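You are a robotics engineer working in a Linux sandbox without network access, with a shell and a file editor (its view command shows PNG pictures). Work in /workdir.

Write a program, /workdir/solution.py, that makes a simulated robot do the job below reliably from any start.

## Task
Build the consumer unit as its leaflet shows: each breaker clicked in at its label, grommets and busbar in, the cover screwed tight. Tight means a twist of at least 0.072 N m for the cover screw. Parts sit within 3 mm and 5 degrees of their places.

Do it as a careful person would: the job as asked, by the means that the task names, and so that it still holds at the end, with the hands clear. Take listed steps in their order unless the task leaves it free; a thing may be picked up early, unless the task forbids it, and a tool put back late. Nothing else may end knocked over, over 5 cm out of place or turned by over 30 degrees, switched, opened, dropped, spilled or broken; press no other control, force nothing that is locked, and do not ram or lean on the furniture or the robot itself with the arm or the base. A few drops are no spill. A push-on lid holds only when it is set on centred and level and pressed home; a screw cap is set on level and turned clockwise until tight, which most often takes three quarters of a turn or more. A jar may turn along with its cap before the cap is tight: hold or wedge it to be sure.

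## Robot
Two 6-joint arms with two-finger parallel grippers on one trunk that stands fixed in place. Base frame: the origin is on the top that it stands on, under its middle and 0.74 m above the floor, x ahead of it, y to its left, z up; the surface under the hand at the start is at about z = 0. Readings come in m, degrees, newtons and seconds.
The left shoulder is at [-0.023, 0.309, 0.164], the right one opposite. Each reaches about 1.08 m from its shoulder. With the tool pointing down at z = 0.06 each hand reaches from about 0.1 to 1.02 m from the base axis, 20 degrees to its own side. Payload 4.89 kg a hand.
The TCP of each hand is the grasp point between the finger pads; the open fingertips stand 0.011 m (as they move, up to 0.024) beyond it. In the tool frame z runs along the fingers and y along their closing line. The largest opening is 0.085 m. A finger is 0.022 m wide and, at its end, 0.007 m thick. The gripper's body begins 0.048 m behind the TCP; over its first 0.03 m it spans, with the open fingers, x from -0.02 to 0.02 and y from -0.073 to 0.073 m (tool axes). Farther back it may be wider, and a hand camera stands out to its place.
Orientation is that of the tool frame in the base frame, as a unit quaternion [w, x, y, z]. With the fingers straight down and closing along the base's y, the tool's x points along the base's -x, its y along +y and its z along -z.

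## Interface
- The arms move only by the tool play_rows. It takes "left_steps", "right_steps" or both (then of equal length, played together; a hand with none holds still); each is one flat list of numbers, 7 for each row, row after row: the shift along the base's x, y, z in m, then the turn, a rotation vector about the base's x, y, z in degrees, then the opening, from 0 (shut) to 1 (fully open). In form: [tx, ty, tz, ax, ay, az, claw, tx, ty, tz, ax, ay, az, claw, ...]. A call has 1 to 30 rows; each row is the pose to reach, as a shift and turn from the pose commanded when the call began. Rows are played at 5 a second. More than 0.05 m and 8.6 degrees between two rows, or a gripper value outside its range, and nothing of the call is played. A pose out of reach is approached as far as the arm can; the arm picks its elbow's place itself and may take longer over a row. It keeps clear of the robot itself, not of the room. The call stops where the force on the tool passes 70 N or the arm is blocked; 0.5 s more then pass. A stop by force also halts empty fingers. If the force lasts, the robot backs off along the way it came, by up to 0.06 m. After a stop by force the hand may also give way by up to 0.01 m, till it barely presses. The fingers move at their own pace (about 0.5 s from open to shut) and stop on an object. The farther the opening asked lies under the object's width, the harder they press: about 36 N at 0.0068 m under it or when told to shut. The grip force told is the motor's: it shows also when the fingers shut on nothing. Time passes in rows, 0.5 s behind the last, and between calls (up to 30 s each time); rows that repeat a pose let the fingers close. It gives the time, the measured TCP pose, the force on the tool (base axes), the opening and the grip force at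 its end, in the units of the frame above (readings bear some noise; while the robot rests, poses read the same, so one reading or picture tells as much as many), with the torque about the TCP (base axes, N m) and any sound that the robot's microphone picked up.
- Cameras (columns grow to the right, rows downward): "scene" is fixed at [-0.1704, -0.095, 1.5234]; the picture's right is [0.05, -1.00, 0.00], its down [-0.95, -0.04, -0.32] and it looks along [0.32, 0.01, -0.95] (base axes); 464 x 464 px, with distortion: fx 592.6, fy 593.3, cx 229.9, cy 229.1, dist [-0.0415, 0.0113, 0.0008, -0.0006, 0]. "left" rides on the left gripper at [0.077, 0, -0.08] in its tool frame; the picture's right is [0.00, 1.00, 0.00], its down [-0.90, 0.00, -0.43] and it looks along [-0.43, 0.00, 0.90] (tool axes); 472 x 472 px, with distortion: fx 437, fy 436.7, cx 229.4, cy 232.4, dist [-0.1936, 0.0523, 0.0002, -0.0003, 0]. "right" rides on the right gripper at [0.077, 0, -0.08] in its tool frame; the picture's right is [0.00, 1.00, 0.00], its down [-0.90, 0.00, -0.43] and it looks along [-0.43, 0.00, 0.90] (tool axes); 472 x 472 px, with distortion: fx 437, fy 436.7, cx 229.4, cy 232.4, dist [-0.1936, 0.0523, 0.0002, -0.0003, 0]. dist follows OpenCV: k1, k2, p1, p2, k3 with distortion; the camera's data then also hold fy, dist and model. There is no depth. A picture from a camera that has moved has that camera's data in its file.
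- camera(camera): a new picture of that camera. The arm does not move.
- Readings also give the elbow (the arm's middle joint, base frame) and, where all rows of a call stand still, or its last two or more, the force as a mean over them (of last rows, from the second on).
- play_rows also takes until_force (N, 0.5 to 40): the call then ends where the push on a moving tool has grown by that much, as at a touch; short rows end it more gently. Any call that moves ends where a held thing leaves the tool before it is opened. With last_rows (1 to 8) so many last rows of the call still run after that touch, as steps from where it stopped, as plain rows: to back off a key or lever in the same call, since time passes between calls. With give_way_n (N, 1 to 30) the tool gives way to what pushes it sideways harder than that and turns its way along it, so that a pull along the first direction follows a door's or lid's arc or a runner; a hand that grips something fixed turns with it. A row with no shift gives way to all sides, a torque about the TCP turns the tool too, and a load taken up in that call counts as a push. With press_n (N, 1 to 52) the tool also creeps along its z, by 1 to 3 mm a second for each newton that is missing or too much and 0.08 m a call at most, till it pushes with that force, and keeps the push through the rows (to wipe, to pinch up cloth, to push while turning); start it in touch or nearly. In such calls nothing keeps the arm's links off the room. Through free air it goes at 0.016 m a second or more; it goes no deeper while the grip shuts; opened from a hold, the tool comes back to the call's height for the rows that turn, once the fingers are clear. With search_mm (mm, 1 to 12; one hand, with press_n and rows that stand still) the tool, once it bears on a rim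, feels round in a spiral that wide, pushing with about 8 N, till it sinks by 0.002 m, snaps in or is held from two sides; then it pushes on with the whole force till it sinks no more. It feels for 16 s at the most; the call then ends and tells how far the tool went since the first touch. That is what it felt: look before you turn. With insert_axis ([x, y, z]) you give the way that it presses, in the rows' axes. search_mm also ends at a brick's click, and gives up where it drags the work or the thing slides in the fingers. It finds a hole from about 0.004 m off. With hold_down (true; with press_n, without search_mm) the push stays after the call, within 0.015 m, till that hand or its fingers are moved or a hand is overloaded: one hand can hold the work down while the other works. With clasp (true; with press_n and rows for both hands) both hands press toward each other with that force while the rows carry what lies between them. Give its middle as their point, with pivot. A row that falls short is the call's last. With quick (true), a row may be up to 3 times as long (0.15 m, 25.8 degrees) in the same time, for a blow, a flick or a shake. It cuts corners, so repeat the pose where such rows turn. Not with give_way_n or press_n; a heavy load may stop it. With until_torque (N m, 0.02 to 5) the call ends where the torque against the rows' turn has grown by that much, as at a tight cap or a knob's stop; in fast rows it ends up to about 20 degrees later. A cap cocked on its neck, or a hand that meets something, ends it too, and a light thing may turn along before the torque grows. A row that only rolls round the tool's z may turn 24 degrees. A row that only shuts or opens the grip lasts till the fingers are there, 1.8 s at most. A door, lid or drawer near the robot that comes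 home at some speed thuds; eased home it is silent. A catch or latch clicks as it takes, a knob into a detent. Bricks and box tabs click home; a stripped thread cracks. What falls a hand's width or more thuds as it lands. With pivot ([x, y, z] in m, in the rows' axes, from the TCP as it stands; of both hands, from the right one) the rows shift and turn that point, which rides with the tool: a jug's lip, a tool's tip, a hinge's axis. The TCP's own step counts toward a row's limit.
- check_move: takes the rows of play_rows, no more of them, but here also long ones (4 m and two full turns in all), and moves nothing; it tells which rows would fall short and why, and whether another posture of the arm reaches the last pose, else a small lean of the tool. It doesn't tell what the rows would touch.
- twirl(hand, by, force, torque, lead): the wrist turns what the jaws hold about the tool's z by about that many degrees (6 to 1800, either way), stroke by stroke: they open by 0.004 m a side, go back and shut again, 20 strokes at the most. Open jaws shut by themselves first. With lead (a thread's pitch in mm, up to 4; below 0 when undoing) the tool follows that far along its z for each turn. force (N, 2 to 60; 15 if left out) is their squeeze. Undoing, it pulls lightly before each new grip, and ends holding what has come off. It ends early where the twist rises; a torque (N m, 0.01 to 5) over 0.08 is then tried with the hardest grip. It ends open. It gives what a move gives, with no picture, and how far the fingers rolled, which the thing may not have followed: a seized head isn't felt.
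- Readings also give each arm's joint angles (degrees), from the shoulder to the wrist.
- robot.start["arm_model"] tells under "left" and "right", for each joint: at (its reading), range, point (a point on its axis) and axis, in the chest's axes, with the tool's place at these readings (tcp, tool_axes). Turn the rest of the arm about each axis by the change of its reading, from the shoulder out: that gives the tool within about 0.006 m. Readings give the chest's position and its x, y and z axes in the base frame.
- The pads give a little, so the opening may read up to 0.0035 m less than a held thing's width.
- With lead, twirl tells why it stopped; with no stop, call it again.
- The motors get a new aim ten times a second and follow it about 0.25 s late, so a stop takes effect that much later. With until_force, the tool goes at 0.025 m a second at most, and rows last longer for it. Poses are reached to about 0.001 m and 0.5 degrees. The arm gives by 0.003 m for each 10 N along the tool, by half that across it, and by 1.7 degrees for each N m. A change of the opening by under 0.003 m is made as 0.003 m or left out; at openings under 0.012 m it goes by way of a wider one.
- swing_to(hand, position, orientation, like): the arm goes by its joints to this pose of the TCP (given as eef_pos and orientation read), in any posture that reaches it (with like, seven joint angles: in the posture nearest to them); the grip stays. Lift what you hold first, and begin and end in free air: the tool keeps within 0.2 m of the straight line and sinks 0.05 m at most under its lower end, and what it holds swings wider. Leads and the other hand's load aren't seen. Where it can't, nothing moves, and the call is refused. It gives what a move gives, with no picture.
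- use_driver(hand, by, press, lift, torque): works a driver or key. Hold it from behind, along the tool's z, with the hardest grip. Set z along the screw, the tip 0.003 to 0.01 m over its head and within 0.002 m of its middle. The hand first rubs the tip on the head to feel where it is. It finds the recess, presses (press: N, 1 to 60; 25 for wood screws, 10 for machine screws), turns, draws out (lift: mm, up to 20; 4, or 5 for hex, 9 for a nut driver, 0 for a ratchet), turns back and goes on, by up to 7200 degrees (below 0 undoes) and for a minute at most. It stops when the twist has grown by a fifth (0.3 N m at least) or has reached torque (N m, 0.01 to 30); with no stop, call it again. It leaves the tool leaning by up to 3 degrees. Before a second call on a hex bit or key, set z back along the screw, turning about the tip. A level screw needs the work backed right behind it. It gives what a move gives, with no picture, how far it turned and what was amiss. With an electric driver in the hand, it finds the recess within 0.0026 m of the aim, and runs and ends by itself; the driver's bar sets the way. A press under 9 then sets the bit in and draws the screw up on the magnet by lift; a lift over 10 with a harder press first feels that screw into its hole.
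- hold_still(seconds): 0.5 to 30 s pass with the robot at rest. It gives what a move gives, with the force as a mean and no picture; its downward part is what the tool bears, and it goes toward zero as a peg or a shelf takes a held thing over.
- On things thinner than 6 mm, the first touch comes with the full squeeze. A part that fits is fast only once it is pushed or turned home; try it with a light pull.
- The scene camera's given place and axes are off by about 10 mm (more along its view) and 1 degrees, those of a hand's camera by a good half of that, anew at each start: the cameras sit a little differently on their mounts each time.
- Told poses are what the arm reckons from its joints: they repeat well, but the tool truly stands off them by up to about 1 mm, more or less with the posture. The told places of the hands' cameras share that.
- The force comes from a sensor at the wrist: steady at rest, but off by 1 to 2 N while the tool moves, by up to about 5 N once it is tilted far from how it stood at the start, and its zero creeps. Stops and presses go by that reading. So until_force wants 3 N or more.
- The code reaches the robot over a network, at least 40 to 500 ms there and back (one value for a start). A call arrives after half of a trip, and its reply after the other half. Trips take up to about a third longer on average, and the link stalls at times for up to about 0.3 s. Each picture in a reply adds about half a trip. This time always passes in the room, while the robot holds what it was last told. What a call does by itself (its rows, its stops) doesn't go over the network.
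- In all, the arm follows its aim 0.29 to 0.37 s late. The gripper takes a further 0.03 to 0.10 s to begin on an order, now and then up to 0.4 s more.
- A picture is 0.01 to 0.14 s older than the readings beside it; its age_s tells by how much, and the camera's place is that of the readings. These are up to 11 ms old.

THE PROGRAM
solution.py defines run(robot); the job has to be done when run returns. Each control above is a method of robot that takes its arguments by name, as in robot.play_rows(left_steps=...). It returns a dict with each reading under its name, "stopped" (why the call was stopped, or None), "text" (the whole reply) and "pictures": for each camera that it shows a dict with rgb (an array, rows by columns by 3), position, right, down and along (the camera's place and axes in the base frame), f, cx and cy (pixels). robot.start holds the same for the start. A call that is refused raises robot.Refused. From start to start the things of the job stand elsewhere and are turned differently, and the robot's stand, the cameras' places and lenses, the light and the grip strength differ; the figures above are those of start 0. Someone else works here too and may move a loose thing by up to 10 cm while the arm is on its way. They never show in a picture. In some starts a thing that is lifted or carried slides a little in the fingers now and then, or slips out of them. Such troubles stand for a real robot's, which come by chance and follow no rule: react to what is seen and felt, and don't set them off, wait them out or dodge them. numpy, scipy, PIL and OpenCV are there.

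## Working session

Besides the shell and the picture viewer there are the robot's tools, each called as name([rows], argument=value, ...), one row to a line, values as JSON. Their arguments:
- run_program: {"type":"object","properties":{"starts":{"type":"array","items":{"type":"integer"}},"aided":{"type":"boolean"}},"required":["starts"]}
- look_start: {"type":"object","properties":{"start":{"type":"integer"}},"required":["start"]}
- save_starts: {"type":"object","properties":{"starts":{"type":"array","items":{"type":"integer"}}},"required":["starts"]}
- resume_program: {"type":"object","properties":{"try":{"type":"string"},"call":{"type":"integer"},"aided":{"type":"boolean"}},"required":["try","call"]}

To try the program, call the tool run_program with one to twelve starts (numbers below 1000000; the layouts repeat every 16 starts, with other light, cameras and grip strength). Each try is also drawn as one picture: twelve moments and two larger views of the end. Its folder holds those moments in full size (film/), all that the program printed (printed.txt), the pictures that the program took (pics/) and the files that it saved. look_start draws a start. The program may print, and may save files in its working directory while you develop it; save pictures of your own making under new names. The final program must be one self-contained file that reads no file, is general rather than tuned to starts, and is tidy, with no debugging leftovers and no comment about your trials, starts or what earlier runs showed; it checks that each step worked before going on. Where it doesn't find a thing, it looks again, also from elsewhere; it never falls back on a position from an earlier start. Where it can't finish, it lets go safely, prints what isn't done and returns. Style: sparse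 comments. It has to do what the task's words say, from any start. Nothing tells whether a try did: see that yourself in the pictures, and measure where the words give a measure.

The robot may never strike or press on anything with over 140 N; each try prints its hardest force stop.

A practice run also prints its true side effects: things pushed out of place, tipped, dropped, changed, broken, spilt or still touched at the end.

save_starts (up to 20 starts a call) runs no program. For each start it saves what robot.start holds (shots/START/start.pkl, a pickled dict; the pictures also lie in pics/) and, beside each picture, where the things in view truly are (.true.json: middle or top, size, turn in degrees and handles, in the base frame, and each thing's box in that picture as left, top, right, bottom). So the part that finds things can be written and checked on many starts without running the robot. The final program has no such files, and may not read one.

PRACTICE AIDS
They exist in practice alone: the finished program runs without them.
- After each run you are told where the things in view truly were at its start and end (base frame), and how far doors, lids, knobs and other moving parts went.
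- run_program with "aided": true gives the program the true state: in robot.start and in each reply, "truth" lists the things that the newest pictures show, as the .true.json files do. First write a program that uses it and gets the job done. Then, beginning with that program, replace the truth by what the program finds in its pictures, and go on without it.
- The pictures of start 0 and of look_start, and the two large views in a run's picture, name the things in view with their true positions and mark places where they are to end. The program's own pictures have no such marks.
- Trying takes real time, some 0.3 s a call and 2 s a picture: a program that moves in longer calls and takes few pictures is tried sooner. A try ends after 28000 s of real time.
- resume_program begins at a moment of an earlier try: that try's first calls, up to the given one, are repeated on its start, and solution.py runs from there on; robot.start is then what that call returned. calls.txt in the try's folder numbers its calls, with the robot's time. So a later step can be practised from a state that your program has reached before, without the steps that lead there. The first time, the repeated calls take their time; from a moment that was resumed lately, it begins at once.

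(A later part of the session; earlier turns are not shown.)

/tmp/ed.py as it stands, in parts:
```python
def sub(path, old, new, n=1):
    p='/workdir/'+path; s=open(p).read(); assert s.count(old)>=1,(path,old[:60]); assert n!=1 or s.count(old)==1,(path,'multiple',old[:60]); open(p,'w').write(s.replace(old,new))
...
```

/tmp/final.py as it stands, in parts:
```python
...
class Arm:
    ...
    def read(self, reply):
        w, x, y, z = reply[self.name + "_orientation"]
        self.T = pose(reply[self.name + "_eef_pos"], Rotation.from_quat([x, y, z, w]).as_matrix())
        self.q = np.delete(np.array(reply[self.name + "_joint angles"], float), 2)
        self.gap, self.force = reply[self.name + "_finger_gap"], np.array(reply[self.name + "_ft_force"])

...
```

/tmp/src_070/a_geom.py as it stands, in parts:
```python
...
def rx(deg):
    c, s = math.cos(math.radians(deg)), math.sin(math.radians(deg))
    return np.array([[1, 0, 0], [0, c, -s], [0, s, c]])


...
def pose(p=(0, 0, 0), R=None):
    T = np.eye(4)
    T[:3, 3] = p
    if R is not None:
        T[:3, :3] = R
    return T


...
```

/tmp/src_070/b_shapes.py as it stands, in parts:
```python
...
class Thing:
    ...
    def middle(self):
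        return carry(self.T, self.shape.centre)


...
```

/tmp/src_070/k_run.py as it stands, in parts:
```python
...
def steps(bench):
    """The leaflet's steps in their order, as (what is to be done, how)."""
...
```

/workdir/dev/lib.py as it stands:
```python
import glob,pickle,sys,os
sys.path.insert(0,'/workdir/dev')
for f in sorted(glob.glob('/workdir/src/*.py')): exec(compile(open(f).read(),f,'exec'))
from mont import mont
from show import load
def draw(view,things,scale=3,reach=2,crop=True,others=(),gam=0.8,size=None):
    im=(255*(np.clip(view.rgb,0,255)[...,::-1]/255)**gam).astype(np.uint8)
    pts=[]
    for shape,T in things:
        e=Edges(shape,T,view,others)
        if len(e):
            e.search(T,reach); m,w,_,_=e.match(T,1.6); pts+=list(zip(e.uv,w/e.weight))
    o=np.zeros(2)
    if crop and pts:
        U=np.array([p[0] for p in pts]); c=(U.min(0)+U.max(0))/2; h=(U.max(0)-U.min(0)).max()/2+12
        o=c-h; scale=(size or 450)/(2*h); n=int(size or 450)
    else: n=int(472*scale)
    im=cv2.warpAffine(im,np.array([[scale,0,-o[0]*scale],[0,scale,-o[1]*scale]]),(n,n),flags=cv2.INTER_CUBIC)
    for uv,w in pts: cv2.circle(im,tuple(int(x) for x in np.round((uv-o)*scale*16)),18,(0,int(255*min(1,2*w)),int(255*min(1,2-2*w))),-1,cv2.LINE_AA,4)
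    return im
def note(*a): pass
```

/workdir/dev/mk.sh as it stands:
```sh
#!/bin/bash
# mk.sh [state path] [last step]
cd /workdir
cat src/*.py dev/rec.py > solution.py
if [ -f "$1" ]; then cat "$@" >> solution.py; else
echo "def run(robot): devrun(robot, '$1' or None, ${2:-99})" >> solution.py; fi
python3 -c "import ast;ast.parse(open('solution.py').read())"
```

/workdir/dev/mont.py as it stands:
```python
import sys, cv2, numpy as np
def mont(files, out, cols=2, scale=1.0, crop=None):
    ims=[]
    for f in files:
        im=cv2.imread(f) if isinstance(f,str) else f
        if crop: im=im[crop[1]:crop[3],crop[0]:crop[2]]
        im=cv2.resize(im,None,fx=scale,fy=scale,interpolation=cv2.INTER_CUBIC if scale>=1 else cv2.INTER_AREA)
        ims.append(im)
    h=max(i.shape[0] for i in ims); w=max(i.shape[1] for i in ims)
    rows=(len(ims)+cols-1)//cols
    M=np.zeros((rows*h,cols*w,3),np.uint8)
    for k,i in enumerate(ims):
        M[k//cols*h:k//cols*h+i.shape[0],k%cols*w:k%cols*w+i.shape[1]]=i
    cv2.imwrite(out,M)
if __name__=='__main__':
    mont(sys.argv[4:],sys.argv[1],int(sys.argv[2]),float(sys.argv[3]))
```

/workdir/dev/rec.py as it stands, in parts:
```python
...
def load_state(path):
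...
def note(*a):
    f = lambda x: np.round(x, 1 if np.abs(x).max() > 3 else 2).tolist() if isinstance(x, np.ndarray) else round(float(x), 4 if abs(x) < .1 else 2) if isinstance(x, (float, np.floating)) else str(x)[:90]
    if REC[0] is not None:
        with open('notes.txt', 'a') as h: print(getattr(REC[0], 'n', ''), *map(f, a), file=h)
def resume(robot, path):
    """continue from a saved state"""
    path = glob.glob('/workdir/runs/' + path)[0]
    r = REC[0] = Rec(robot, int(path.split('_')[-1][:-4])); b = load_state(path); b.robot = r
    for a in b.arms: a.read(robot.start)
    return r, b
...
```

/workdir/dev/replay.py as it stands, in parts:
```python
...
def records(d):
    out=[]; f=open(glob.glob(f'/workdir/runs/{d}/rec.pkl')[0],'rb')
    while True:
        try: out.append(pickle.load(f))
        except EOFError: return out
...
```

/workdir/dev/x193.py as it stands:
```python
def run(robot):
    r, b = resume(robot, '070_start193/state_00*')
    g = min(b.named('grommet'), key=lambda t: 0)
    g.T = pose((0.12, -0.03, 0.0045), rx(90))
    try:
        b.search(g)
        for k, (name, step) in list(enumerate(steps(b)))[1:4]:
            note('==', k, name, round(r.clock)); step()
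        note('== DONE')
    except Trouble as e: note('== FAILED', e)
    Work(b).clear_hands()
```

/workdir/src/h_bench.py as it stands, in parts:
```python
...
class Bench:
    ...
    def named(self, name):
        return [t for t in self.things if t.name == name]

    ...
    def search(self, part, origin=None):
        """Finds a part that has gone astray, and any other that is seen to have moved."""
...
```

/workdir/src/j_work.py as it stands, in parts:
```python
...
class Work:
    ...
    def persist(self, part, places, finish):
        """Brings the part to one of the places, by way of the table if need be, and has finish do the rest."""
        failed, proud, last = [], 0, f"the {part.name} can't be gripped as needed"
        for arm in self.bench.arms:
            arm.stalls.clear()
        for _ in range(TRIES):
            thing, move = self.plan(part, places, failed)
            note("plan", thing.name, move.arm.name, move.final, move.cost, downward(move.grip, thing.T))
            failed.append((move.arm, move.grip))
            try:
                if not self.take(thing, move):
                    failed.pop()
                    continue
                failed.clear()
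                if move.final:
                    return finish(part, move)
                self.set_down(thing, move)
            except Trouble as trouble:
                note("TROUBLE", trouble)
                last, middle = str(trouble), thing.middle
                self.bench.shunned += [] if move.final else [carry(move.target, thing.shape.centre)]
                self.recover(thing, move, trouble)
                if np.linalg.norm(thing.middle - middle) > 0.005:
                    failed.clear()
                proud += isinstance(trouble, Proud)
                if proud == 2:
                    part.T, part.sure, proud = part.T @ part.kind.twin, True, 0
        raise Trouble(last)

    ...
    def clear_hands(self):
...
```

```bash
cd /workdir; sed -i "s/r, b = resume(robot, '070_start193\/state_00\*')/r, b = resume(robot, '070_start193\/state_00*'); r.n = 174\n    for a in b.arms: a.opening = a.gap/" dev/x193.py; cd dev; python3 - <<'E'
from replay import *
b=load_state(glob.glob('/workdir/runs/070_start193/state_00*')[0])
for t in b.named('grommet'): print(t.middle.round(3))
R=records('070_start193')
for k in range(150,176):
    if R[k][2].get('truth'): print(k,[np.round(t['centre'],3).tolist() for t in R[k][2]['truth'] if 'grommet' in t['name']])
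E
cd ..; cat dev/x193.py
```

```text
[0.117 0.008 0.015]
[0.245 0.178 0.015]
[0.18  0.254 0.015]
150 [[0.179, 0.254, 0.015], [0.12, -0.026, 0.005], [0.11, -0.032, 0.014]]
151 [[0.179, 0.254, 0.015], [0.12, -0.026, 0.005], [0.11, -0.032, 0.014]]
152 [[0.179, 0.254, 0.015], [0.12, -0.026, 0.005], [0.11, -0.032, 0.014]]
153 [[0.179, 0.254, 0.015], [0.12, -0.026, 0.005], [0.11, -0.032, 0.014]]
154 [[0.179, 0.254, 0.015], [0.12, -0.026, 0.005], [0.11, -0.032, 0.014]]
155 [[0.179, 0.254, 0.015], [0.12, -0.026, 0.005], [0.11, -0.032, 0.014]]
156 [[0.179, 0.254, 0.015], [0.12, -0.026, 0.005], [0.11, -0.032, 0.014]]
157 [[0.179, 0.254, 0.015], [0.12, -0.026, 0.005], [0.11, -0.032, 0.014]]
158 [[0.179, 0.254, 0.015], [0.119, -0.026, 0.005], [0.11, -0.032, 0.014]]
159 [[0.179, 0.254, 0.015], [0.119, -0.026, 0.005], [0.11, -0.032, 0.118]]
160 [[0.179, 0.254, 0.015], [0.119, -0.026, 0.005], [0.2, -0.184, 0.119]]
161 [[0.179, 0.254, 0.015], [0.119, -0.026, 0.005], [0.2, -0.184, 0.119]]
162 [[0.179, 0.254, 0.015], [0.119, -0.026, 0.005], [0.2, -0.184, 0.013]]
163 [[0.179, 0.254, 0.015], [0.119, -0.026, 0.005], [0.2, -0.184, 0.006]]
164 [[0.179, 0.254, 0.015], [0.119, -0.026, 0.005], [0.2, -0.184, 0.005]]
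165 [[0.179, 0.254, 0.015], [0.119, -0.026, 0.005], [0.2, -0.184, 0.005]]
166 [[0.179, 0.254, 0.015], [0.119, -0.026, 0.005], [0.2, -0.184, 0.005]]
167 [[0.179, 0.254, 0.015], [0.119, -0.026, 0.005], [0.2, -0.184, 0.005]]
168 [[0.179, 0.254, 0.015], [0.119, -0.026, 0.005], [0.2, -0.184, 0.005]]
169 [[0.179, 0.254, 0.015], [0.119, -0.026, 0.005], [0.2, -0.184, 0.005]]
170 [[0.179, 0.254, 0.015], [0.119, -0.026, 0.005], [0.2, -0.184, 0.005]]
171 [[0.179, 0.254, 0.015], [0.119, -0.026, 0.005], [0.2, -0.184, 0.005]]
172 [[0.179, 0.254, 0.015], [0.119, -0.026, 0.005], [0.2, -0.184, 0.005]]
173 [[0.179, 0.254, 0.015], [0.119, -0.026, 0.005], [0.2, -0.184, 0.005]]
174 [[0.179, 0.254, 0.015], [0.119, -0.026, 0.005], [0.2, -0.184, 0.005]]
175 [[0.179, 0.254, 0.015], [0.119, -0.026, 0.005], [0.2, -0.184, 0.005]]
def run(robot):
    r, b = resume(robot, '070_start193/state_00*'); r.n = 174
    for a in b.arms: a.opening = a.gap
    g = min(b.named('grommet'), key=lambda t: 0)
    g.T = pose((0.12, -0.03, 0.0045), rx(90))
    try:
        b.search(g)
        for k, (name, step) in list(enumerate(steps(b)))[1:4]:
            note('==', k, name, round(r.clock)); step()
        note('== DONE')
    except Trouble as e: note('== FAILED', e)
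    Work(b).clear_hands()
```

```bash
cd /workdir; cat > dev/x193.py <<'E'
def run(robot):
    r, b = resume(robot, '070_start193/state_00*'); r.n = 174
    for a in b.arms: a.opening = a.gap
    g, h, _ = b.named('grommet')
    g.T = pose((0.12, -0.03, 0.0045), rx(90)); h.T = pose((0.2, -0.17, 0.0045), rx(90))
    try:
        b.search(h); b.search(g)
        for k, (name, step) in list(enumerate(steps(b)))[1:4]:
            note('==', k, name, round(r.clock)); step()
        note('== DONE')
    except Trouble as e: note('== FAILED', e)
    Work(b).clear_hands()
E
dev/mk.sh dev/x193.py
```

```text
(no output)
```

resume_program(try="070_start193", call=174, aided=true)

```text
start 193: the program ran to its end; ended at 1314 s after 206 calls; force stops 0; side effects: none; picture: runs/071_start193/film.png
truly, at the start (base frame, m): comb busbar middle [0.121, -0.15, 0.014], turned -179.0 degrees; cable grommet middle [0.179, 0.254, 0.015], turned 123.0 degrees; cable grommet middle [0.244, 0.178, 0.015], turned -133.0 degrees; cable grommet middle [0.115, 0.008, 0.015], turned -24.0 degrees; consumer unit cover middle [0.375, 0.305, 0.013], turned -81.0 degrees; main switch middle [0.234, -0.488, 0.018], turned -167.0 degrees; earth leakage breaker middle [0.133, -0.244, 0.018], turned -26.0 degrees; oven breaker middle [0.25, -0.308, 0.041], turned -95.0 degrees; hob breaker middle [0.348, -0.188, 0.041], turned -95.0 degrees; socket breaker middle [0.386, -0.424, 0.041], turned -72.0 degrees; fan breaker middle [0.251, -0.236, 0.041], turned -92.0 degrees; lighting breaker middle [0.38, -0.294, 0.041], turned -63.0 degrees; blanking piece middle [0.26, -0.388, 0.036], turned -67.0 degrees; cover screw middle [0.115, 0.228, 0.003], turned 162.0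 degrees; cover screw middle [0.254, 0.265, 0.003], turned 82.0 degrees; electric cross screwdriver middle [0.482, -0.302, 0.159], turned -85.0 degrees
truly, at the end (base frame, m): comb busbar middle [0.121, -0.15, 0.014], turned -179.0 degrees; cable grommet middle [0.429, -0.074, 0.067], turned -90.0 degrees; cable grommet middle [0.429, 0.045, 0.067], turned 90.0 degrees; cable grommet middle [0.429, -0.014, 0.067], turned 90.0 degrees; consumer unit cover middle [0.364, 0.257, 0.013], turned -80.0 degrees; main switch middle [0.234, -0.488, 0.018], turned -167.0 degrees; earth leakage breaker middle [0.133, -0.244, 0.018], turned -26.0 degrees; oven breaker middle [0.25, -0.308, 0.041], turned -95.0 degrees; hob breaker middle [0.348, -0.188, 0.041], turned -95.0 degrees; socket breaker middle [0.386, -0.424, 0.041], turned -72.0 degrees; fan breaker middle [0.251, -0.236, 0.041], turned -92.0 degrees; lighting breaker middle [0.38, -0.294, 0.041], turned -63.0 degrees; blanking piece middle [0.26, -0.388, 0.036], turned -67.0 degrees; cover screw middle [0.115, 0.228, 0.003], turned 162.0 degrees; cover screw middle [0.254, 0.265, 0.003], turned 82.0 degrees
truly, parts that move: way bar (green end pushed in: it drives in; red: o slides from -5 (shut) to 5 (open) mm: 5 at the start, 5 to 5 on the way, 5 at the end; electric cross screwdriver shaft turns from 0 (shut) to 360 (open) degrees: 0 at the start, 0 to 0 on the way, 0 at the end
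```

```bash
cd /workdir; ls runs | tail -3; grep -n "==\|plan\|TROUBLE\|locate\|seated\|search " runs/071_start193/notes.txt | cut -c1-170; tail -12 solution.py
```

```text
070_start240
070_start256
071_start193
19:186 search 3 [] [0.12, -0.03, 0.0] [-0.0, 1.0, -0.0]
35:192 search 3 [] [0.2, -0.18, 0.0] [-0.0, 1.0, -0.0]
36:192 == 1 grommet 1 654
37:192 plan grommet right True 1.68 1.0
38:194 locate grommet 0.61 [-1.11, 0.47, 0.03] 0.35 
39:197 locate grommet 0.57 [-0.45, 0.28, 0.05] 0.24 
46:205 search [0.18, 0.16, 0.34] [-4.6, -5.3, 3.4]
49:210 seated 0.72 105.2 [0.02, 0.04, 0.76] 0.9
50:210 == 2 grommet 2 724
51:210 plan grommet left False 7.73 0.87
52:213 locate grommet 0.83 [0.83, 0.19, 0.13] 0.0764 
53:216 locate grommet 0.71 [0.07, -0.01, 0.11] 0.23 
78:230 search 3 [] [0.12, 0.06, 0.01] [-0.0, 1.0, -0.0]
79:230 plan grommet left False 6.03 1.0
80:232 locate grommet 0.7 [0.19, 0.36, 0.06] 0.13 
81:235 locate grommet 0.7 [-0.0, 0.01, 0.07] 0.41 
107:249 search 3 [] [0.12, 0.14, 0.0] [-0.0, 1.0, -0.0]
108:249 plan grommet left False 0.47 0.71
109:251 locate grommet 0.78 [-1.13, -0.21, -0.46] 0.36 
110:254 locate grommet 0.78 [0.85, 0.15, -0.36] 0.22 
116:262 plan grommet left True 0.25 1.0
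117:264 locate grommet 0.75 [0.11, -0.24, -0.02] 0.0898 
118:267 locate grommet 0.62 [0.0, -0.01, -0.01] 0.15 
127:278 seated 0.75 100.2 [0.52, 0.35, 0.08] 1.17
128:278 == 3 grommet 3 960
129:278 plan grommet right False 0.75 0.71
130:281 locate grommet 0.75 [-0.35, 0.64, -0.07] 0.24 
131:284 locate grommet 0.76 [0.08, -0.37, 0.06] 0.27 
137:293 plan grommet right True 0.26 1.0
138:295 locate grommet 0.57 [1.0, -1.2, -0.03] 0.49 
139:298 locate grommet 0.52 [-0.73, -0.24, -0.2] 0.25 
142:301 TROUBLE the grommet slipped
160:307 search 3 ['grommet'] [0.21, -0.06, 0.03] [0.06, 0.1, 0.99]
173:313 search 6 [] [0.36, -0.09, 0.04] [1.0, -0.0, 0.0]
174:313 plan grommet right False 5.84 1.0
175:316 locate grommet 0.81 [-0.01, -0.68, 0.29] 0.29 
176:319 locate grommet 0.61 [-0.02, 0.6, 0.6] 0.18 
197:333 search 3 [] [0.22, -0.14, 0.02] [-1.0, 0.0, -0.0]
198:333 plan grommet right False -0.5 0.71
199:335 locate grommet 0.66 [-0.07, -0.31, -0.03] 0.43 
200:338 locate grommet 0.69 [-0.25, 0.45, 0.16] 0.34 
206:346 plan grommet left False -0.17 0.71
207:349 locate grommet 0.7 [0.61, 0.52, -0.0] 0.58 
208:352 locate grommet 0.64 [0.06, -0.19, 0.06] 0.19 
214:360 plan grommet right True 0.27 1.0
215:363 locate grommet 0.71 [-1.49, -0.48, -0.02] 0.52 
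216:366 locate grommet 0.62 [-0.1, 0.07, -0.13] 0.13 
225:378 seated 0.68 102.0 [-0.81, 0.36, 0.64] 0.43
226:378 == DONE
def run(robot):
    r, b = resume(robot, '070_start193/state_00*'); r.n = 174
    for a in b.arms: a.opening = a.gap
    g, h, _ = b.named('grommet')
    g.T = pose((0.12, -0.03, 0.0045), rx(90)); h.T = pose((0.2, -0.17, 0.0045), rx(90))
    try:
        b.search(h); b.search(g)
        for k, (name, step) in list(enumerate(steps(b)))[1:4]:
            note('==', k, name, round(r.clock)); step()
        note('== DONE')
    except Trouble as e: note('== FAILED', e)
    Work(b).clear_hands()
```

```bash
cd /workdir; python3 - <<'E'
exec(open('/tmp/ed.py').read())
sub('src/j_work.py','''                note("TROUBLE", trouble)
''','''                note("TROUBLE", trouble)
                print(f"Trying again: {trouble}.")
''')
E
python3 dev/final.py; cp solution.py /tmp/final_072.py; rm -rf /tmp/src_072; cp -r src /tmp/src_072; grep -n "print(\|open(\|truth\|pickle" solution.py
```

```text
2467 lines; longest 143
unused var match_screw row
unused var match_screw row
unused def run
2339:                print(f"Trying again: {trouble}.")
2464:        print("The consumer unit is built.")
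2466:        print(f"Stopped: {trouble}. Not done: {', '.join(name for name, _ in to_do)}.")
```

run_program(starts=[257,258,259,260,261,262,263,264])

```text
start 257: the program ran to its end; ended at 1387 s after 505 calls; force stops 0; side effects: none; picture: runs/072_start257/film.png
truly, at the start (base frame, m): comb busbar middle [0.121, -0.15, 0.014], turned -179.0 degrees; cable grommet middle [0.115, 0.008, 0.015], turned -24.0 degrees; consumer unit cover middle [0.375, 0.305, 0.013], turned -81.0 degrees; main switch middle [0.234, -0.488, 0.018], turned -167.0 degrees; earth leakage breaker middle [0.133, -0.244, 0.018], turned -26.0 degrees; hob breaker middle [0.348, -0.188, 0.041], turned -95.0 degrees; socket breaker middle [0.386, -0.424, 0.041], turned -72.0 degrees; fan breaker middle [0.251, -0.236, 0.041], turned -92.0 degrees; lighting breaker middle [0.38, -0.294, 0.041], turned -63.0 degrees; blanking piece middle [0.26, -0.388, 0.036], turned -67.0 degrees; electric cross screwdriver middle [0.482, -0.302, 0.159], turned -85.0 degrees; consumer unit leaflet middle [0.584, 0.132, 0.133], turned -91.0 degrees; tool block middle [0.483, -0.301, 0.035], turned -85.0 degrees
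truly, at the end (base frame, m): consumer unit cover middle [0.355, -0.015, 0.089], turned -90.0 degrees; cover screw middle [0.355, -0.119, 0.081], turned 156.0 degrees
truly, parts that move: way bar (green end pushed in: it drives in; red: o slides from -5 (shut) to 5 (open) mm: 5 at the start, 5 to 5 on the way, 5 at the end; electric cross screwdriver shaft turns from 0 (shut) to 360 (open) degrees: 0 at the start, -4650.3 to 0 on the way, -4650.3 at the end
Trying again: the screw has moved.
The consumer unit is built.

start 258: the program ran to its end; ended at 1282 s after 492 calls; force stops 0; side effects: none; picture: runs/072_start258/film.png
truly, at the start (base frame, m): comb busbar middle [0.132, 0.036, 0.014], turned 50.0 degrees; cable grommet middle [0.149, 0.242, 0.015], turned -23.0 degrees; cable grommet middle [0.21, 0.16, 0.023], turned -90.0 degrees; cable grommet middle [0.21, 0.1, 0.023], turned -90.0 degrees; consumer unit cover middle [0.361, 0.274, 0.013], turned -97.0 degrees; main switch middle [0.02, -0.166, 0.018], turned 127.0 degrees; earth leakage breaker middle [0.189, -0.136, 0.018], turned 76.0 degrees; oven breaker middle [0.223, -0.306, 0.041], turned -87.0 degrees; hob breaker middle [0.383, -0.212, 0.041], turned -89.0 degrees; socket breaker middle [0.376, -0.358, 0.041], turned -86.0 degrees; fan breaker middle [0.261, -0.24, 0.041], turned -82.0 degrees; lighting breaker middle [0.381, -0.29, 0.041], turned -66.0 degrees; blanking piece middle [0.146, -0.256, 0.036], turned -80.0 degrees; electric cross screwdriver middle [0.504, -0.285, 0.159], turned -108.0 degrees; way bar (green end pushed in: it drives in; red: o middle [0.5, -0.283, 0.108], slid to 0.005 (shut -0.005, open 0.005); consumer unit leaflet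 middle [0.579, 0.022, 0.133], turned -90.0 degrees
truly, at the end (base frame, m): consumer unit cover middle [0.355, -0.015, 0.09], turned -90.0 degrees; main switch middle [0.355, 0.057, 0.058], turned -90.0 degrees; earth leakage breaker middle [0.355, 0.021, 0.058], turned -90.0 degrees; oven breaker middle [0.355, -0.006, 0.058], turned -90.0 degrees; hob breaker middle [0.355, -0.024, 0.058], turned -90.0 degrees; socket breaker middle [0.355, -0.042, 0.058], turned -90.0 degrees; fan breaker middle [0.355, -0.06, 0.058], turned -90.0 degrees; lighting breaker middle [0.355, -0.078, 0.058], turned -90.0 degrees; blanking piece middle [0.355, -0.096, 0.053], turned 90.0 degrees; cover screw middle [0.355, -0.119, 0.081], turned 130.0 degrees
truly, parts that move: way bar (green end pushed in: it drives in; red: o slides from -5 (shut) to 5 (open) mm: 5 at the start, 5 to 5 on the way, 5 at the end; electric cross screwdriver shaft turns from 0 (shut) to 360 (open) degrees: 0 at the start, 0 to 0 on the way, 0 at the end
Trying again: the screw slipped.
The consumer unit is built.

start 259: the program ran to its end; ended at 1354 s after 509 calls; force stops 0; side effects: none; picture: runs/072_start259/film.png
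truly, at the start (base frame, m): comb busbar middle [0.106, 0.051, 0.014], turned 134.0 degrees; cable grommet middle [0.262, 0.238, 0.015], turned 82.0 degrees; cable grommet middle [0.102, 0.137, 0.015], turned -57.0 degrees; cable grommet middle [0.246, 0.083, 0.015], turned 167.0 degrees; consumer unit cover middle [0.362, 0.369, 0.013], turned -89.0 degrees; main switch middle [0.228, -0.436, 0.018], turned -102.0 degrees; earth leakage breaker middle [0.135, -0.06, 0.018], turned 73.0 degrees; oven breaker middle [0.2, -0.15, 0.041], turned -107.0 degrees; hob breaker middle [0.369, -0.144, 0.041], turned -95.0 degrees; socket breaker middle [0.413, -0.27, 0.041], turned -114.0 degrees; fan breaker middle [0.229, -0.235, 0.041], turned -69.0 degrees; lighting breaker middle [0.332, -0.192, 0.041], turned -98.0 degrees; blanking piece middle [0.347, -0.354, 0.036], turned -69.0 degrees; electric cross screwdriver middle [0.532, -0.261, 0.159], turned -65.0 degrees; way bar (green end pushed in: it drives in; red: o middle [0.528, -0.263, 0.108], slid to 0.005 (shut -0.005, open 0.005); consumer unit leaflet middle [0.593, 0.099, 0.133], turned -95.0 degrees
truly, at the end (base frame, m): cable grommet middle [0.429, 0.095, 0.067], turned 90.0 degrees; cable grommet middle [0.429, 0.035, 0.067], turned -90.0 degrees; cable grommet middle [0.429, -0.025, 0.067], turned 90.0 degrees; consumer unit cover middle [0.355, 0.035, 0.09], turned -90.0 degrees; main switch middle [0.355, 0.107, 0.058], turned -90.0 degrees; earth leakage breaker middle [0.355, 0.071, 0.058], turned -90.0 degrees; oven breaker middle [0.355, 0.044, 0.058], turned -90.0 degrees; hob breaker middle [0.355, 0.026, 0.058], turned -90.0 degrees; socket breaker middle [0.355, 0.008, 0.058], turned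 -90.0 degrees; fan breaker middle [0.355, -0.01, 0.058], turned -90.0 degrees; lighting breaker middle [0.355, -0.028, 0.058], turned -90.0 degrees; blanking piece middle [0.355, -0.046, 0.053], turned 90.0 degrees; cover screw middle [0.355, 0.139, 0.081], turned -26.0 degrees; cover screw middle [0.355, -0.069, 0.081], turned 164.0 degrees
truly, parts that move: way bar (green end pushed in: it drives in; red: o slides from -5 (shut) to 5 (open) mm: 5 at the start, 5 to 5 on the way, 5 at the end; electric cross screwdriver shaft turns from 0 (shut) to 360 (open) degrees: 0 at the start, 0 to 0 on the way, 0 at the end
Trying again: the right hand fell short.
Trying again: the main switch has moved.
The consumer unit is built.

start 260: the program ran to its end; ended at 1400 s after 514 calls; force stops 0; side effects: none; picture: runs/072_start260/film.png
truly, at the start (base frame, m): comb busbar middle [0.161, -0.038, 0.014], turned -83.0 degrees; cable grommet middle [0.145, 0.254, 0.015], turned 129.0 degrees; cable grommet middle [0.094, 0.112, 0.015], turned 75.0 degrees; cable grommet middle [0.098, 0.013, 0.015], turned -172.0 degrees; consumer unit cover middle [0.35, 0.3, 0.013], turned -106.0 degrees; main switch middle [0.347, -0.442, 0.018], turned -132.0 degrees; earth leakage breaker middle [0.092, -0.128, 0.018], turned 18.0 degrees; oven breaker middle [0.21, -0.208, 0.041], turned -71.0 degrees; hob breaker middle [0.44, -0.195, 0.041], turned -103.0 degrees; socket breaker middle [0.366, -0.362, 0.041], turned -111.0 degrees; fan breaker middle [0.219, -0.307, 0.041], turned -93.0 degrees; lighting breaker middle [0.336, -0.225, 0.041], turned -94.0 degrees; blanking piece middle [0.227, -0.392, 0.036], turned -123.0 degrees; cover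 screw middle [0.129, 0.213, 0.003], turned 109.0 degrees; electric cross screwdriver middle [0.502, -0.294, 0.159], turned -80.0 degrees; way bar (green end pushed in: it drives in; red: o middle [0.498, -0.294, 0.108], slid to 0.005 (shut -0.005, open 0.005)
truly, at the end (base frame, m): consumer unit cover middle [0.355, -0.015, 0.09], turned -90.0 degrees; main switch middle [0.355, 0.057, 0.058], turned -90.0 degrees; earth leakage breaker middle [0.355, 0.021, 0.058], turned -90.0 degrees; oven breaker middle [0.355, -0.006, 0.058], turned -90.0 degrees; hob breaker middle [0.355, -0.024, 0.058], turned -90.0 degrees; socket breaker middle [0.355, -0.042, 0.058], turned -90.0 degrees; fan breaker middle [0.355, -0.06, 0.058], turned -90.0 degrees; lighting breaker middle [0.355, -0.077, 0.058], turned -90.0 degrees; blanking piece middle [0.355, -0.096, 0.053], turned 90.0 degrees; cover screw middle [0.355, -0.119, 0.081], turned 167.0 degrees
truly, parts that move: way bar (green end pushed in: it drives in; red: o slides from -5 (shut) to 5 (open) mm: 5 at the start, 5 to 5 on the way, 5 at the end; electric cross screwdriver shaft turns from 0 (shut) to 360 (open) degrees: -4609.5 at the start, -4631 to -4609.5 on the way, -4631 at the end
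Trying again: the left arm doesn't get through.
Trying again: the screw slipped.
The consumer unit is built.

start 261: the program ran to its end; ended at 1689 s after 563 calls; force stops 1, the hardest at 82 N; side effects: none; picture: runs/072_start261/film.png
truly, at the start (base frame, m): comb busbar middle [0.128, -0.077, 0.014], turned 109.0 degrees; cable grommet middle [0.129, 0.079, 0.015], turned 105.0 degrees; cable grommet middle [0.261, 0.14, 0.015], turned 22.0 degrees; cable grommet middle [0.178, 0.1, 0.015], turned -120.0 degrees; consumer unit cover middle [0.346, 0.303, 0.013], turned 106.0 degrees; main switch middle [0.446, -0.407, 0.018], turned 55.0 degrees; earth leakage breaker middle [0.159, -0.204, 0.018], turned -20.0 degrees; oven breaker middle [0.321, -0.326, 0.041], turned -88.0 degrees; hob breaker middle [0.285, -0.198, 0.041], turned -77.0 degrees; socket breaker middle [0.286, -0.407, 0.041], turned -103.0 degrees; fan breaker middle [0.256, -0.252, 0.041], turned -80.0 degrees; lighting breaker middle [0.415, -0.193, 0.041], turned -108.0 degrees; blanking piece middle [0.19, -0.322, 0.036], turned -114.0 degrees; consumer unit leaflet middle [0.57, 0.082, 0.133], turned -88.0 degrees; electric cross screwdriver middle [0.522, -0.266, 0.159], turned -94.0 degrees; way bar (green end pushed in: it drives in; red: o middle [0.518, -0.266, 0.108], slid to 0.005 (shut -0.005, open 0.005)
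truly, at the end (base frame, m): cable grommet middle [0.429, -0.075, 0.067], turned 90.0 degrees; cable grommet middle [0.429, 0.045, 0.067], turned 90.0 degrees; cable grommet middle [0.429, -0.015, 0.067], turned 90.0 degrees; consumer unit cover middle [0.355, -0.015, 0.09], turned -90.0 degrees; main switch middle [0.355, 0.057, 0.058], turned -90.0 degrees; earth leakage breaker middle [0.355, 0.021, 0.058], turned -90.0 degrees; oven breaker middle [0.355, -0.006, 0.058], turned -90.0 degrees; hob breaker middle [0.355, -0.024, 0.058], turned -90.0 degrees; socket breaker middle [0.355, -0.042, 0.058], turned -90.0 degrees; fan breaker middle [0.355, -0.06, 0.058], turned -90.0 degrees; lighting breaker middle [0.355, -0.078, 0.058], turned -90.0 degrees; blanking piece middle [0.355, -0.096, 0.053], turned 90.0 degrees; cover screw middle [0.355, 0.089, 0.081], turned -32.0 degrees
truly, parts that move: way bar (green end pushed in: it drives in; red: o slides from -5 (shut) to 5 (open) mm: 5 at the start, 5 to 5 on the way, 5 at the end; electric cross screwdriver shaft turns from 0 (shut) to 360 (open) degrees: 0 at the start, 0 to 0 on the way, 0 at the end
Trying again: the earth leakage breaker slipped.
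Trying again: the cover slipped.
The consumer unit is built.

start 262: the program ran to its end; ended at 264 s after 87 calls; force stops 0; side effects: none; picture: runs/072_start262/film.png
truly, at the start (base frame, m): comb busbar middle [0.12, -0.012, 0.014], turned 89.0 degrees; cable grommet middle [0.327, 0.149, 0.015], turned 155.0 degrees; cable grommet middle [0.174, 0.061, 0.015], turned -52.0 degrees; consumer unit cover middle [0.36, 0.301, 0.013], turned 86.0 degrees; main switch middle [0.508, -0.409, 0.018], turned -46.0 degrees; earth leakage breaker middle [0.117, -0.177, 0.018], turned 95.0 degrees; oven breaker middle [0.377, -0.308, 0.041], turned -97.0 degrees; hob breaker middle [0.366, -0.209, 0.041], turned -107.0 degrees; socket breaker middle [0.379, -0.36, 0.041], turned -96.0 degrees; fan breaker middle [0.175, -0.275, 0.041], turned -84.0 degrees; lighting breaker middle [0.259, -0.211, 0.041], turned -85.0 degrees; blanking piece middle [0.255, -0.369, 0.036], turned -103.0 degrees; cover screw middle [0.164, 0.397, 0.003], turned 156.0 degrees; electric cross screwdriver middle [0.531, -0.278, 0.159], turned -89.0 degrees; way bar (green end pushed in: it drives in; red: o middle [0.526, -0.278, 0.108], slid to 0.005 (shut -0.005, open 0.005); consumer unit leaflet middle [0.613, 0.033, 0.133], turned -93.0 degrees
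truly, at the end (base frame, m): comb busbar middle [0.12, -0.012, 0.014], turned 89.0 degrees; cable grommet middle [0.327, 0.149, 0.015], turned 155.0 degrees; cable grommet middle [0.174, 0.061, 0.015], turned -52.0 degrees; consumer unit cover middle [0.36, 0.301, 0.013], turned 86.0 degrees; earth leakage breaker middle [0.117, -0.177, 0.018], turned 95.0 degrees; fan breaker middle [0.175, -0.275, 0.041], turned -84.0 degrees; lighting breaker middle [0.259, -0.211, 0.041], turned -85.0 degrees; blanking piece middle [0.255, -0.369, 0.036], turned -103.0 degrees; cover screw middle [0.164, 0.397, 0.003], turned 156.0 degrees
truly, parts that move: way bar (green end pushed in: it drives in; red: o slides from -5 (shut) to 5 (open) mm: 5 at the start, 5 to 5 on the way, 5 at the end; electric cross screwdriver shaft turns from 0 (shut) to 360 (open) degrees: 0 at the start, 0 to 0 on the way, 0 at the end
Trying again: the grommet slipped.
Trying again: something is in the way of the grommet.
Stopped: no hand can get at the grommet. Not done: grommet 1, grommet 2, grommet 3, main switch, earth leakage breaker, oven breaker, hob breaker, socket breaker, fan breaker, lighting breaker, blanking piece, busbar, cover, screw 1, screw 2, tightening.

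start 263: the program ran to its end; ended at 1388 s after 486 calls; force stops 0; side effects: none; picture: runs/072_start263/film.png
truly, at the start (base frame, m): comb busbar middle [0.136, 0.058, 0.014], turned 91.0 degrees; cable grommet middle [0.105, 0.225, 0.015], turned -38.0 degrees; cable grommet middle [0.097, 0.134, 0.015], turned -11.0 degrees; cable grommet middle [0.174, 0.071, 0.015], turned 156.0 degrees; consumer unit cover middle [0.37, 0.322, 0.013], turned 15.0 degrees; main switch middle [0.443, -0.439, 0.018], turned 93.0 degrees; earth leakage breaker middle [0.192, -0.18, 0.018], turned -128.0 degrees; oven breaker middle [0.281, -0.316, 0.041], turned -68.0 degrees; hob breaker middle [0.351, -0.183, 0.041], turned -98.0 degrees; socket breaker middle [0.337, -0.416, 0.041], turned -97.0 degrees; fan breaker middle [0.176, -0.283, 0.041], turned -100.0 degrees; lighting breaker middle [0.348, -0.244, 0.041], turned -94.0 degrees; blanking piece middle [0.306, -0.369, 0.036], turned -91.0 degrees; electric cross screwdriver middle [0.482, -0.281, 0.159], turned -107.0 degrees; way bar (green end pushed in: it drives in; red: o middle [0.477, -0.28, 0.108], slid to 0.005 (shut -0.005, open 0.005); consumer unit leaflet middle [0.614, 0.015, 0.133], turned -90.0 degrees
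truly, at the end (base frame, m): cable grommet middle [0.429, -0.075, 0.067], turned -90.0 degrees; cable grommet middle [0.429, 0.045, 0.067], turned -90.0 degrees; cable grommet middle [0.429, -0.015, 0.067], turned 90.0 degrees; consumer unit cover middle [0.355, -0.015, 0.09], turned -90.0 degrees; main switch middle [0.355, 0.057, 0.058], turned -90.0 degrees; earth leakage breaker middle [0.355, 0.021, 0.058], turned -90.0 degrees; oven breaker middle [0.355, -0.006, 0.058], turned -90.0 degrees; hob breaker middle [0.355, -0.024, 0.058], turned -90.0 degrees; socket breaker middle [0.355, -0.042, 0.058], turned -90.0 degrees; fan breaker middle [0.355, -0.06, 0.058], turned -90.0 degrees; lighting breaker middle [0.355, -0.078, 0.058], turned -90.0 degrees; blanking piece middle [0.355, -0.096, 0.053], turned -90.0 degrees; cover screw middle [0.355, 0.089, 0.081], turned -38.0 degrees
truly, parts that move: way bar (green end pushed in: it drives in; red: o slides from -5 (shut) to 5 (open) mm: 5 at the start, 5 to 5 on the way, 5 at the end; electric cross screwdriver shaft turns from 0 (shut) to 360 (open) degrees: 0 at the start, 0 to 0 on the way, 0 at the end
Trying again: something is in the way of the cover.
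The consumer unit is built.

start 264: the program ran to its end; ended at 1299 s after 480 calls; force stops 0; side effects: none; picture: runs/072_start264/film.png
truly, at the start (base frame, m): comb busbar middle [0.142, 0.056, 0.005], turned -109.0 degrees; cable grommet middle [0.034, 0.186, 0.015], turned -106.0 degrees; cable grommet middle [0.067, 0.109, 0.015], turned 120.0 degrees; cable grommet middle [0.139, 0.123, 0.015], turned -154.0 degrees; consumer unit cover middle [0.376, 0.305, 0.013], turned -92.0 degrees; main switch middle [0.214, -0.086, 0.018], turned -108.0 degrees; earth leakage breaker middle [0.208, -0.171, 0.018], turned 128.0 degrees; oven breaker middle [0.203, -0.263, 0.041], turned -91.0 degrees; hob breaker middle [0.411, -0.154, 0.041], turned -85.0 degrees; socket breaker middle [0.294, -0.364, 0.041], turned -66.0 degrees; fan breaker middle [0.233, -0.223, 0.041], turned -98.0 degrees; lighting breaker middle [0.389, -0.23, 0.041], turned -78.0 degrees; electric cross screwdriver middle [0.515, -0.219, 0.159], turned -91.0 degrees; consumer unit leaflet middle [0.603, 0.146, 0.133], turned -95.0 degrees; tool block middle [0.516, -0.219, 0.035], turned -91.0 degrees; box leaflet middle [0.831, -0.14, 0.133], turned 90.0 degrees
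truly, at the end (base frame, m): cable grommet middle [0.429, 0.095, 0.067], turned 89.0 degrees; cable grommet middle [0.429, 0.035, 0.067], turned -90.0 degrees; consumer unit cover middle [0.355, 0.035, 0.09], turned -90.0 degrees; main switch middle [0.355, 0.107, 0.058], turned -90.0 degrees; earth leakage breaker middle [0.355, 0.071, 0.058], turned -90.0 degrees; oven breaker middle [0.355, 0.044, 0.058], turned -90.0 degrees; hob breaker middle [0.355, 0.026, 0.058], turned -90.0 degrees; socket breaker middle [0.355, 0.008, 0.058], turned -90.0 degrees; fan breaker middle [0.355, -0.01, 0.058], turned -90.0 degrees; lighting breaker middle [0.355, -0.028, 0.058], turned -90.0 degrees; blanking piece middle [0.355, -0.046, 0.053], turned 90.0 degrees; cover screw middle [0.355, -0.069, 0.081], turned 153.0 degrees; cover screw middle [0.355, 0.139, 0.081], turned -16.0 degrees
truly, parts that move: way bar (green end pushed in: it drives in; red: o slides from -5 (shut) to 5 (open) mm: 5 at the start, 5 to 5 on the way, 5 at the end; electric cross screwdriver shaft turns from 0 (shut) to 360 (open) degrees: 0 at the start, 0 to 0 on the way, 0 at the end
Trying again: something is in the way of the cover.
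The consumer unit is built.
```

```bash
cd /workdir; ls runs/072_start262 runs/072_start262/pics | tr '\n' ' '; echo; sed -n 50,90p runs/072_start262/calls.txt | tr '\n' ';'; echo; grep -n -i "force\|stop" runs/072_start261/calls.txt | head; cat /tmp/mont.py
```

```text
runs/072_start262: calls.txt film film.png pics printed.txt solution.py  runs/072_start262/pics: 000_left.json 000_left.png 000_right.json 000_right.png 000_scene.json 000_scene.png 004_left.json 004_left.png 006_left.json 006_left.png 009_left.json 009_left.png 011_left.json 011_left.png 014_left.json 014_left.png 016_left.json 016_left.png 019_left.json 019_left.png 021_left.json 021_left.png 023_left.json 023_left.png 026_left.json 026_left.png 028_left.json 028_left.png 031_left.json 031_left.png 033_left.json 033_left.png 036_left.json 036_left.png 042_right.json 042_right.png 044_right.json 044_right.png 047_right.json 047_right.png 049_right.json 049_right.png 052_right.json 052_right.png 055_right.json 055_right.png 057_right.json 057_right.png 060_right.json 060_right.png 062_right.json 062_right.png 064_right.json 064_right.png 067_right.json 067_right.png 070_right.json 070_right.png 073_right.json 073_right.png 081_right.json 081_right.png 084_right.json 084_right.png 086_right.json 086_right.png 089_right.json 089_right.png 091_right.json 091_right.png 093_right.json 093_right.png 097_right.json 097_right.png 103_right.json 103_right.png 105_right.json 105_right.png 107_right.json 107_right.png 
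50 91.4 s play_rows;51 91.6 s camera;52 94.2 s play_rows;53 94.4 s camera;54 130.1 s play_rows;55 130.2 s camera;56 132.7 s play_rows;57 136.3 s play_rows;58 136.5 s camera;59 138.3 s play_rows;60 143.9 s play_rows;61 149.2 s play_rows;62 153.0 s play_rows;63 154.7 s play_rows;64 154.9 s camera;65 158.0 s play_rows;66 158.2 s camera;67 161.2 s play_rows;68 161.5 s camera;69 166.7 s play_rows;70 166.9 s camera;71 169.7 s play_rows;72 169.8 s camera;73 172.8 s play_rows;74 173.0 s camera;75 208.3 s play_rows;76 211.9 s play_rows;77 212.0 s camera;78 214.0 s play_rows;79 217.1 s play_rows;80 220.5 s play_rows;81 222.4 s play_rows;82 222.6 s camera;83 225.5 s play_rows;84 225.7 s camera;85 228.7 s play_rows;86 228.8 s camera;87 263.9 s play_rows;
import sys,cv2,numpy as np,glob
run=sys.argv[1]; ims=[]
for c in sys.argv[2].split(','):
    f=glob.glob(f'/workdir/runs/{run}/pics/{int(c):03d}_*.png')[0]
    im=cv2.imread(f); im=cv2.resize(im,(320,320),interpolation=cv2.INTER_AREA); cv2.putText(im,c,(5,20),0,.6,(0,255,255),2); ims.append(im)
while len(ims)%5: ims.append(np.zeros_like(ims[0]))
cv2.imwrite('/workdir/v/a.png',np.vstack([np.hstack(ims[i:i+5]) for i in range(0,len(ims),5)]))
```

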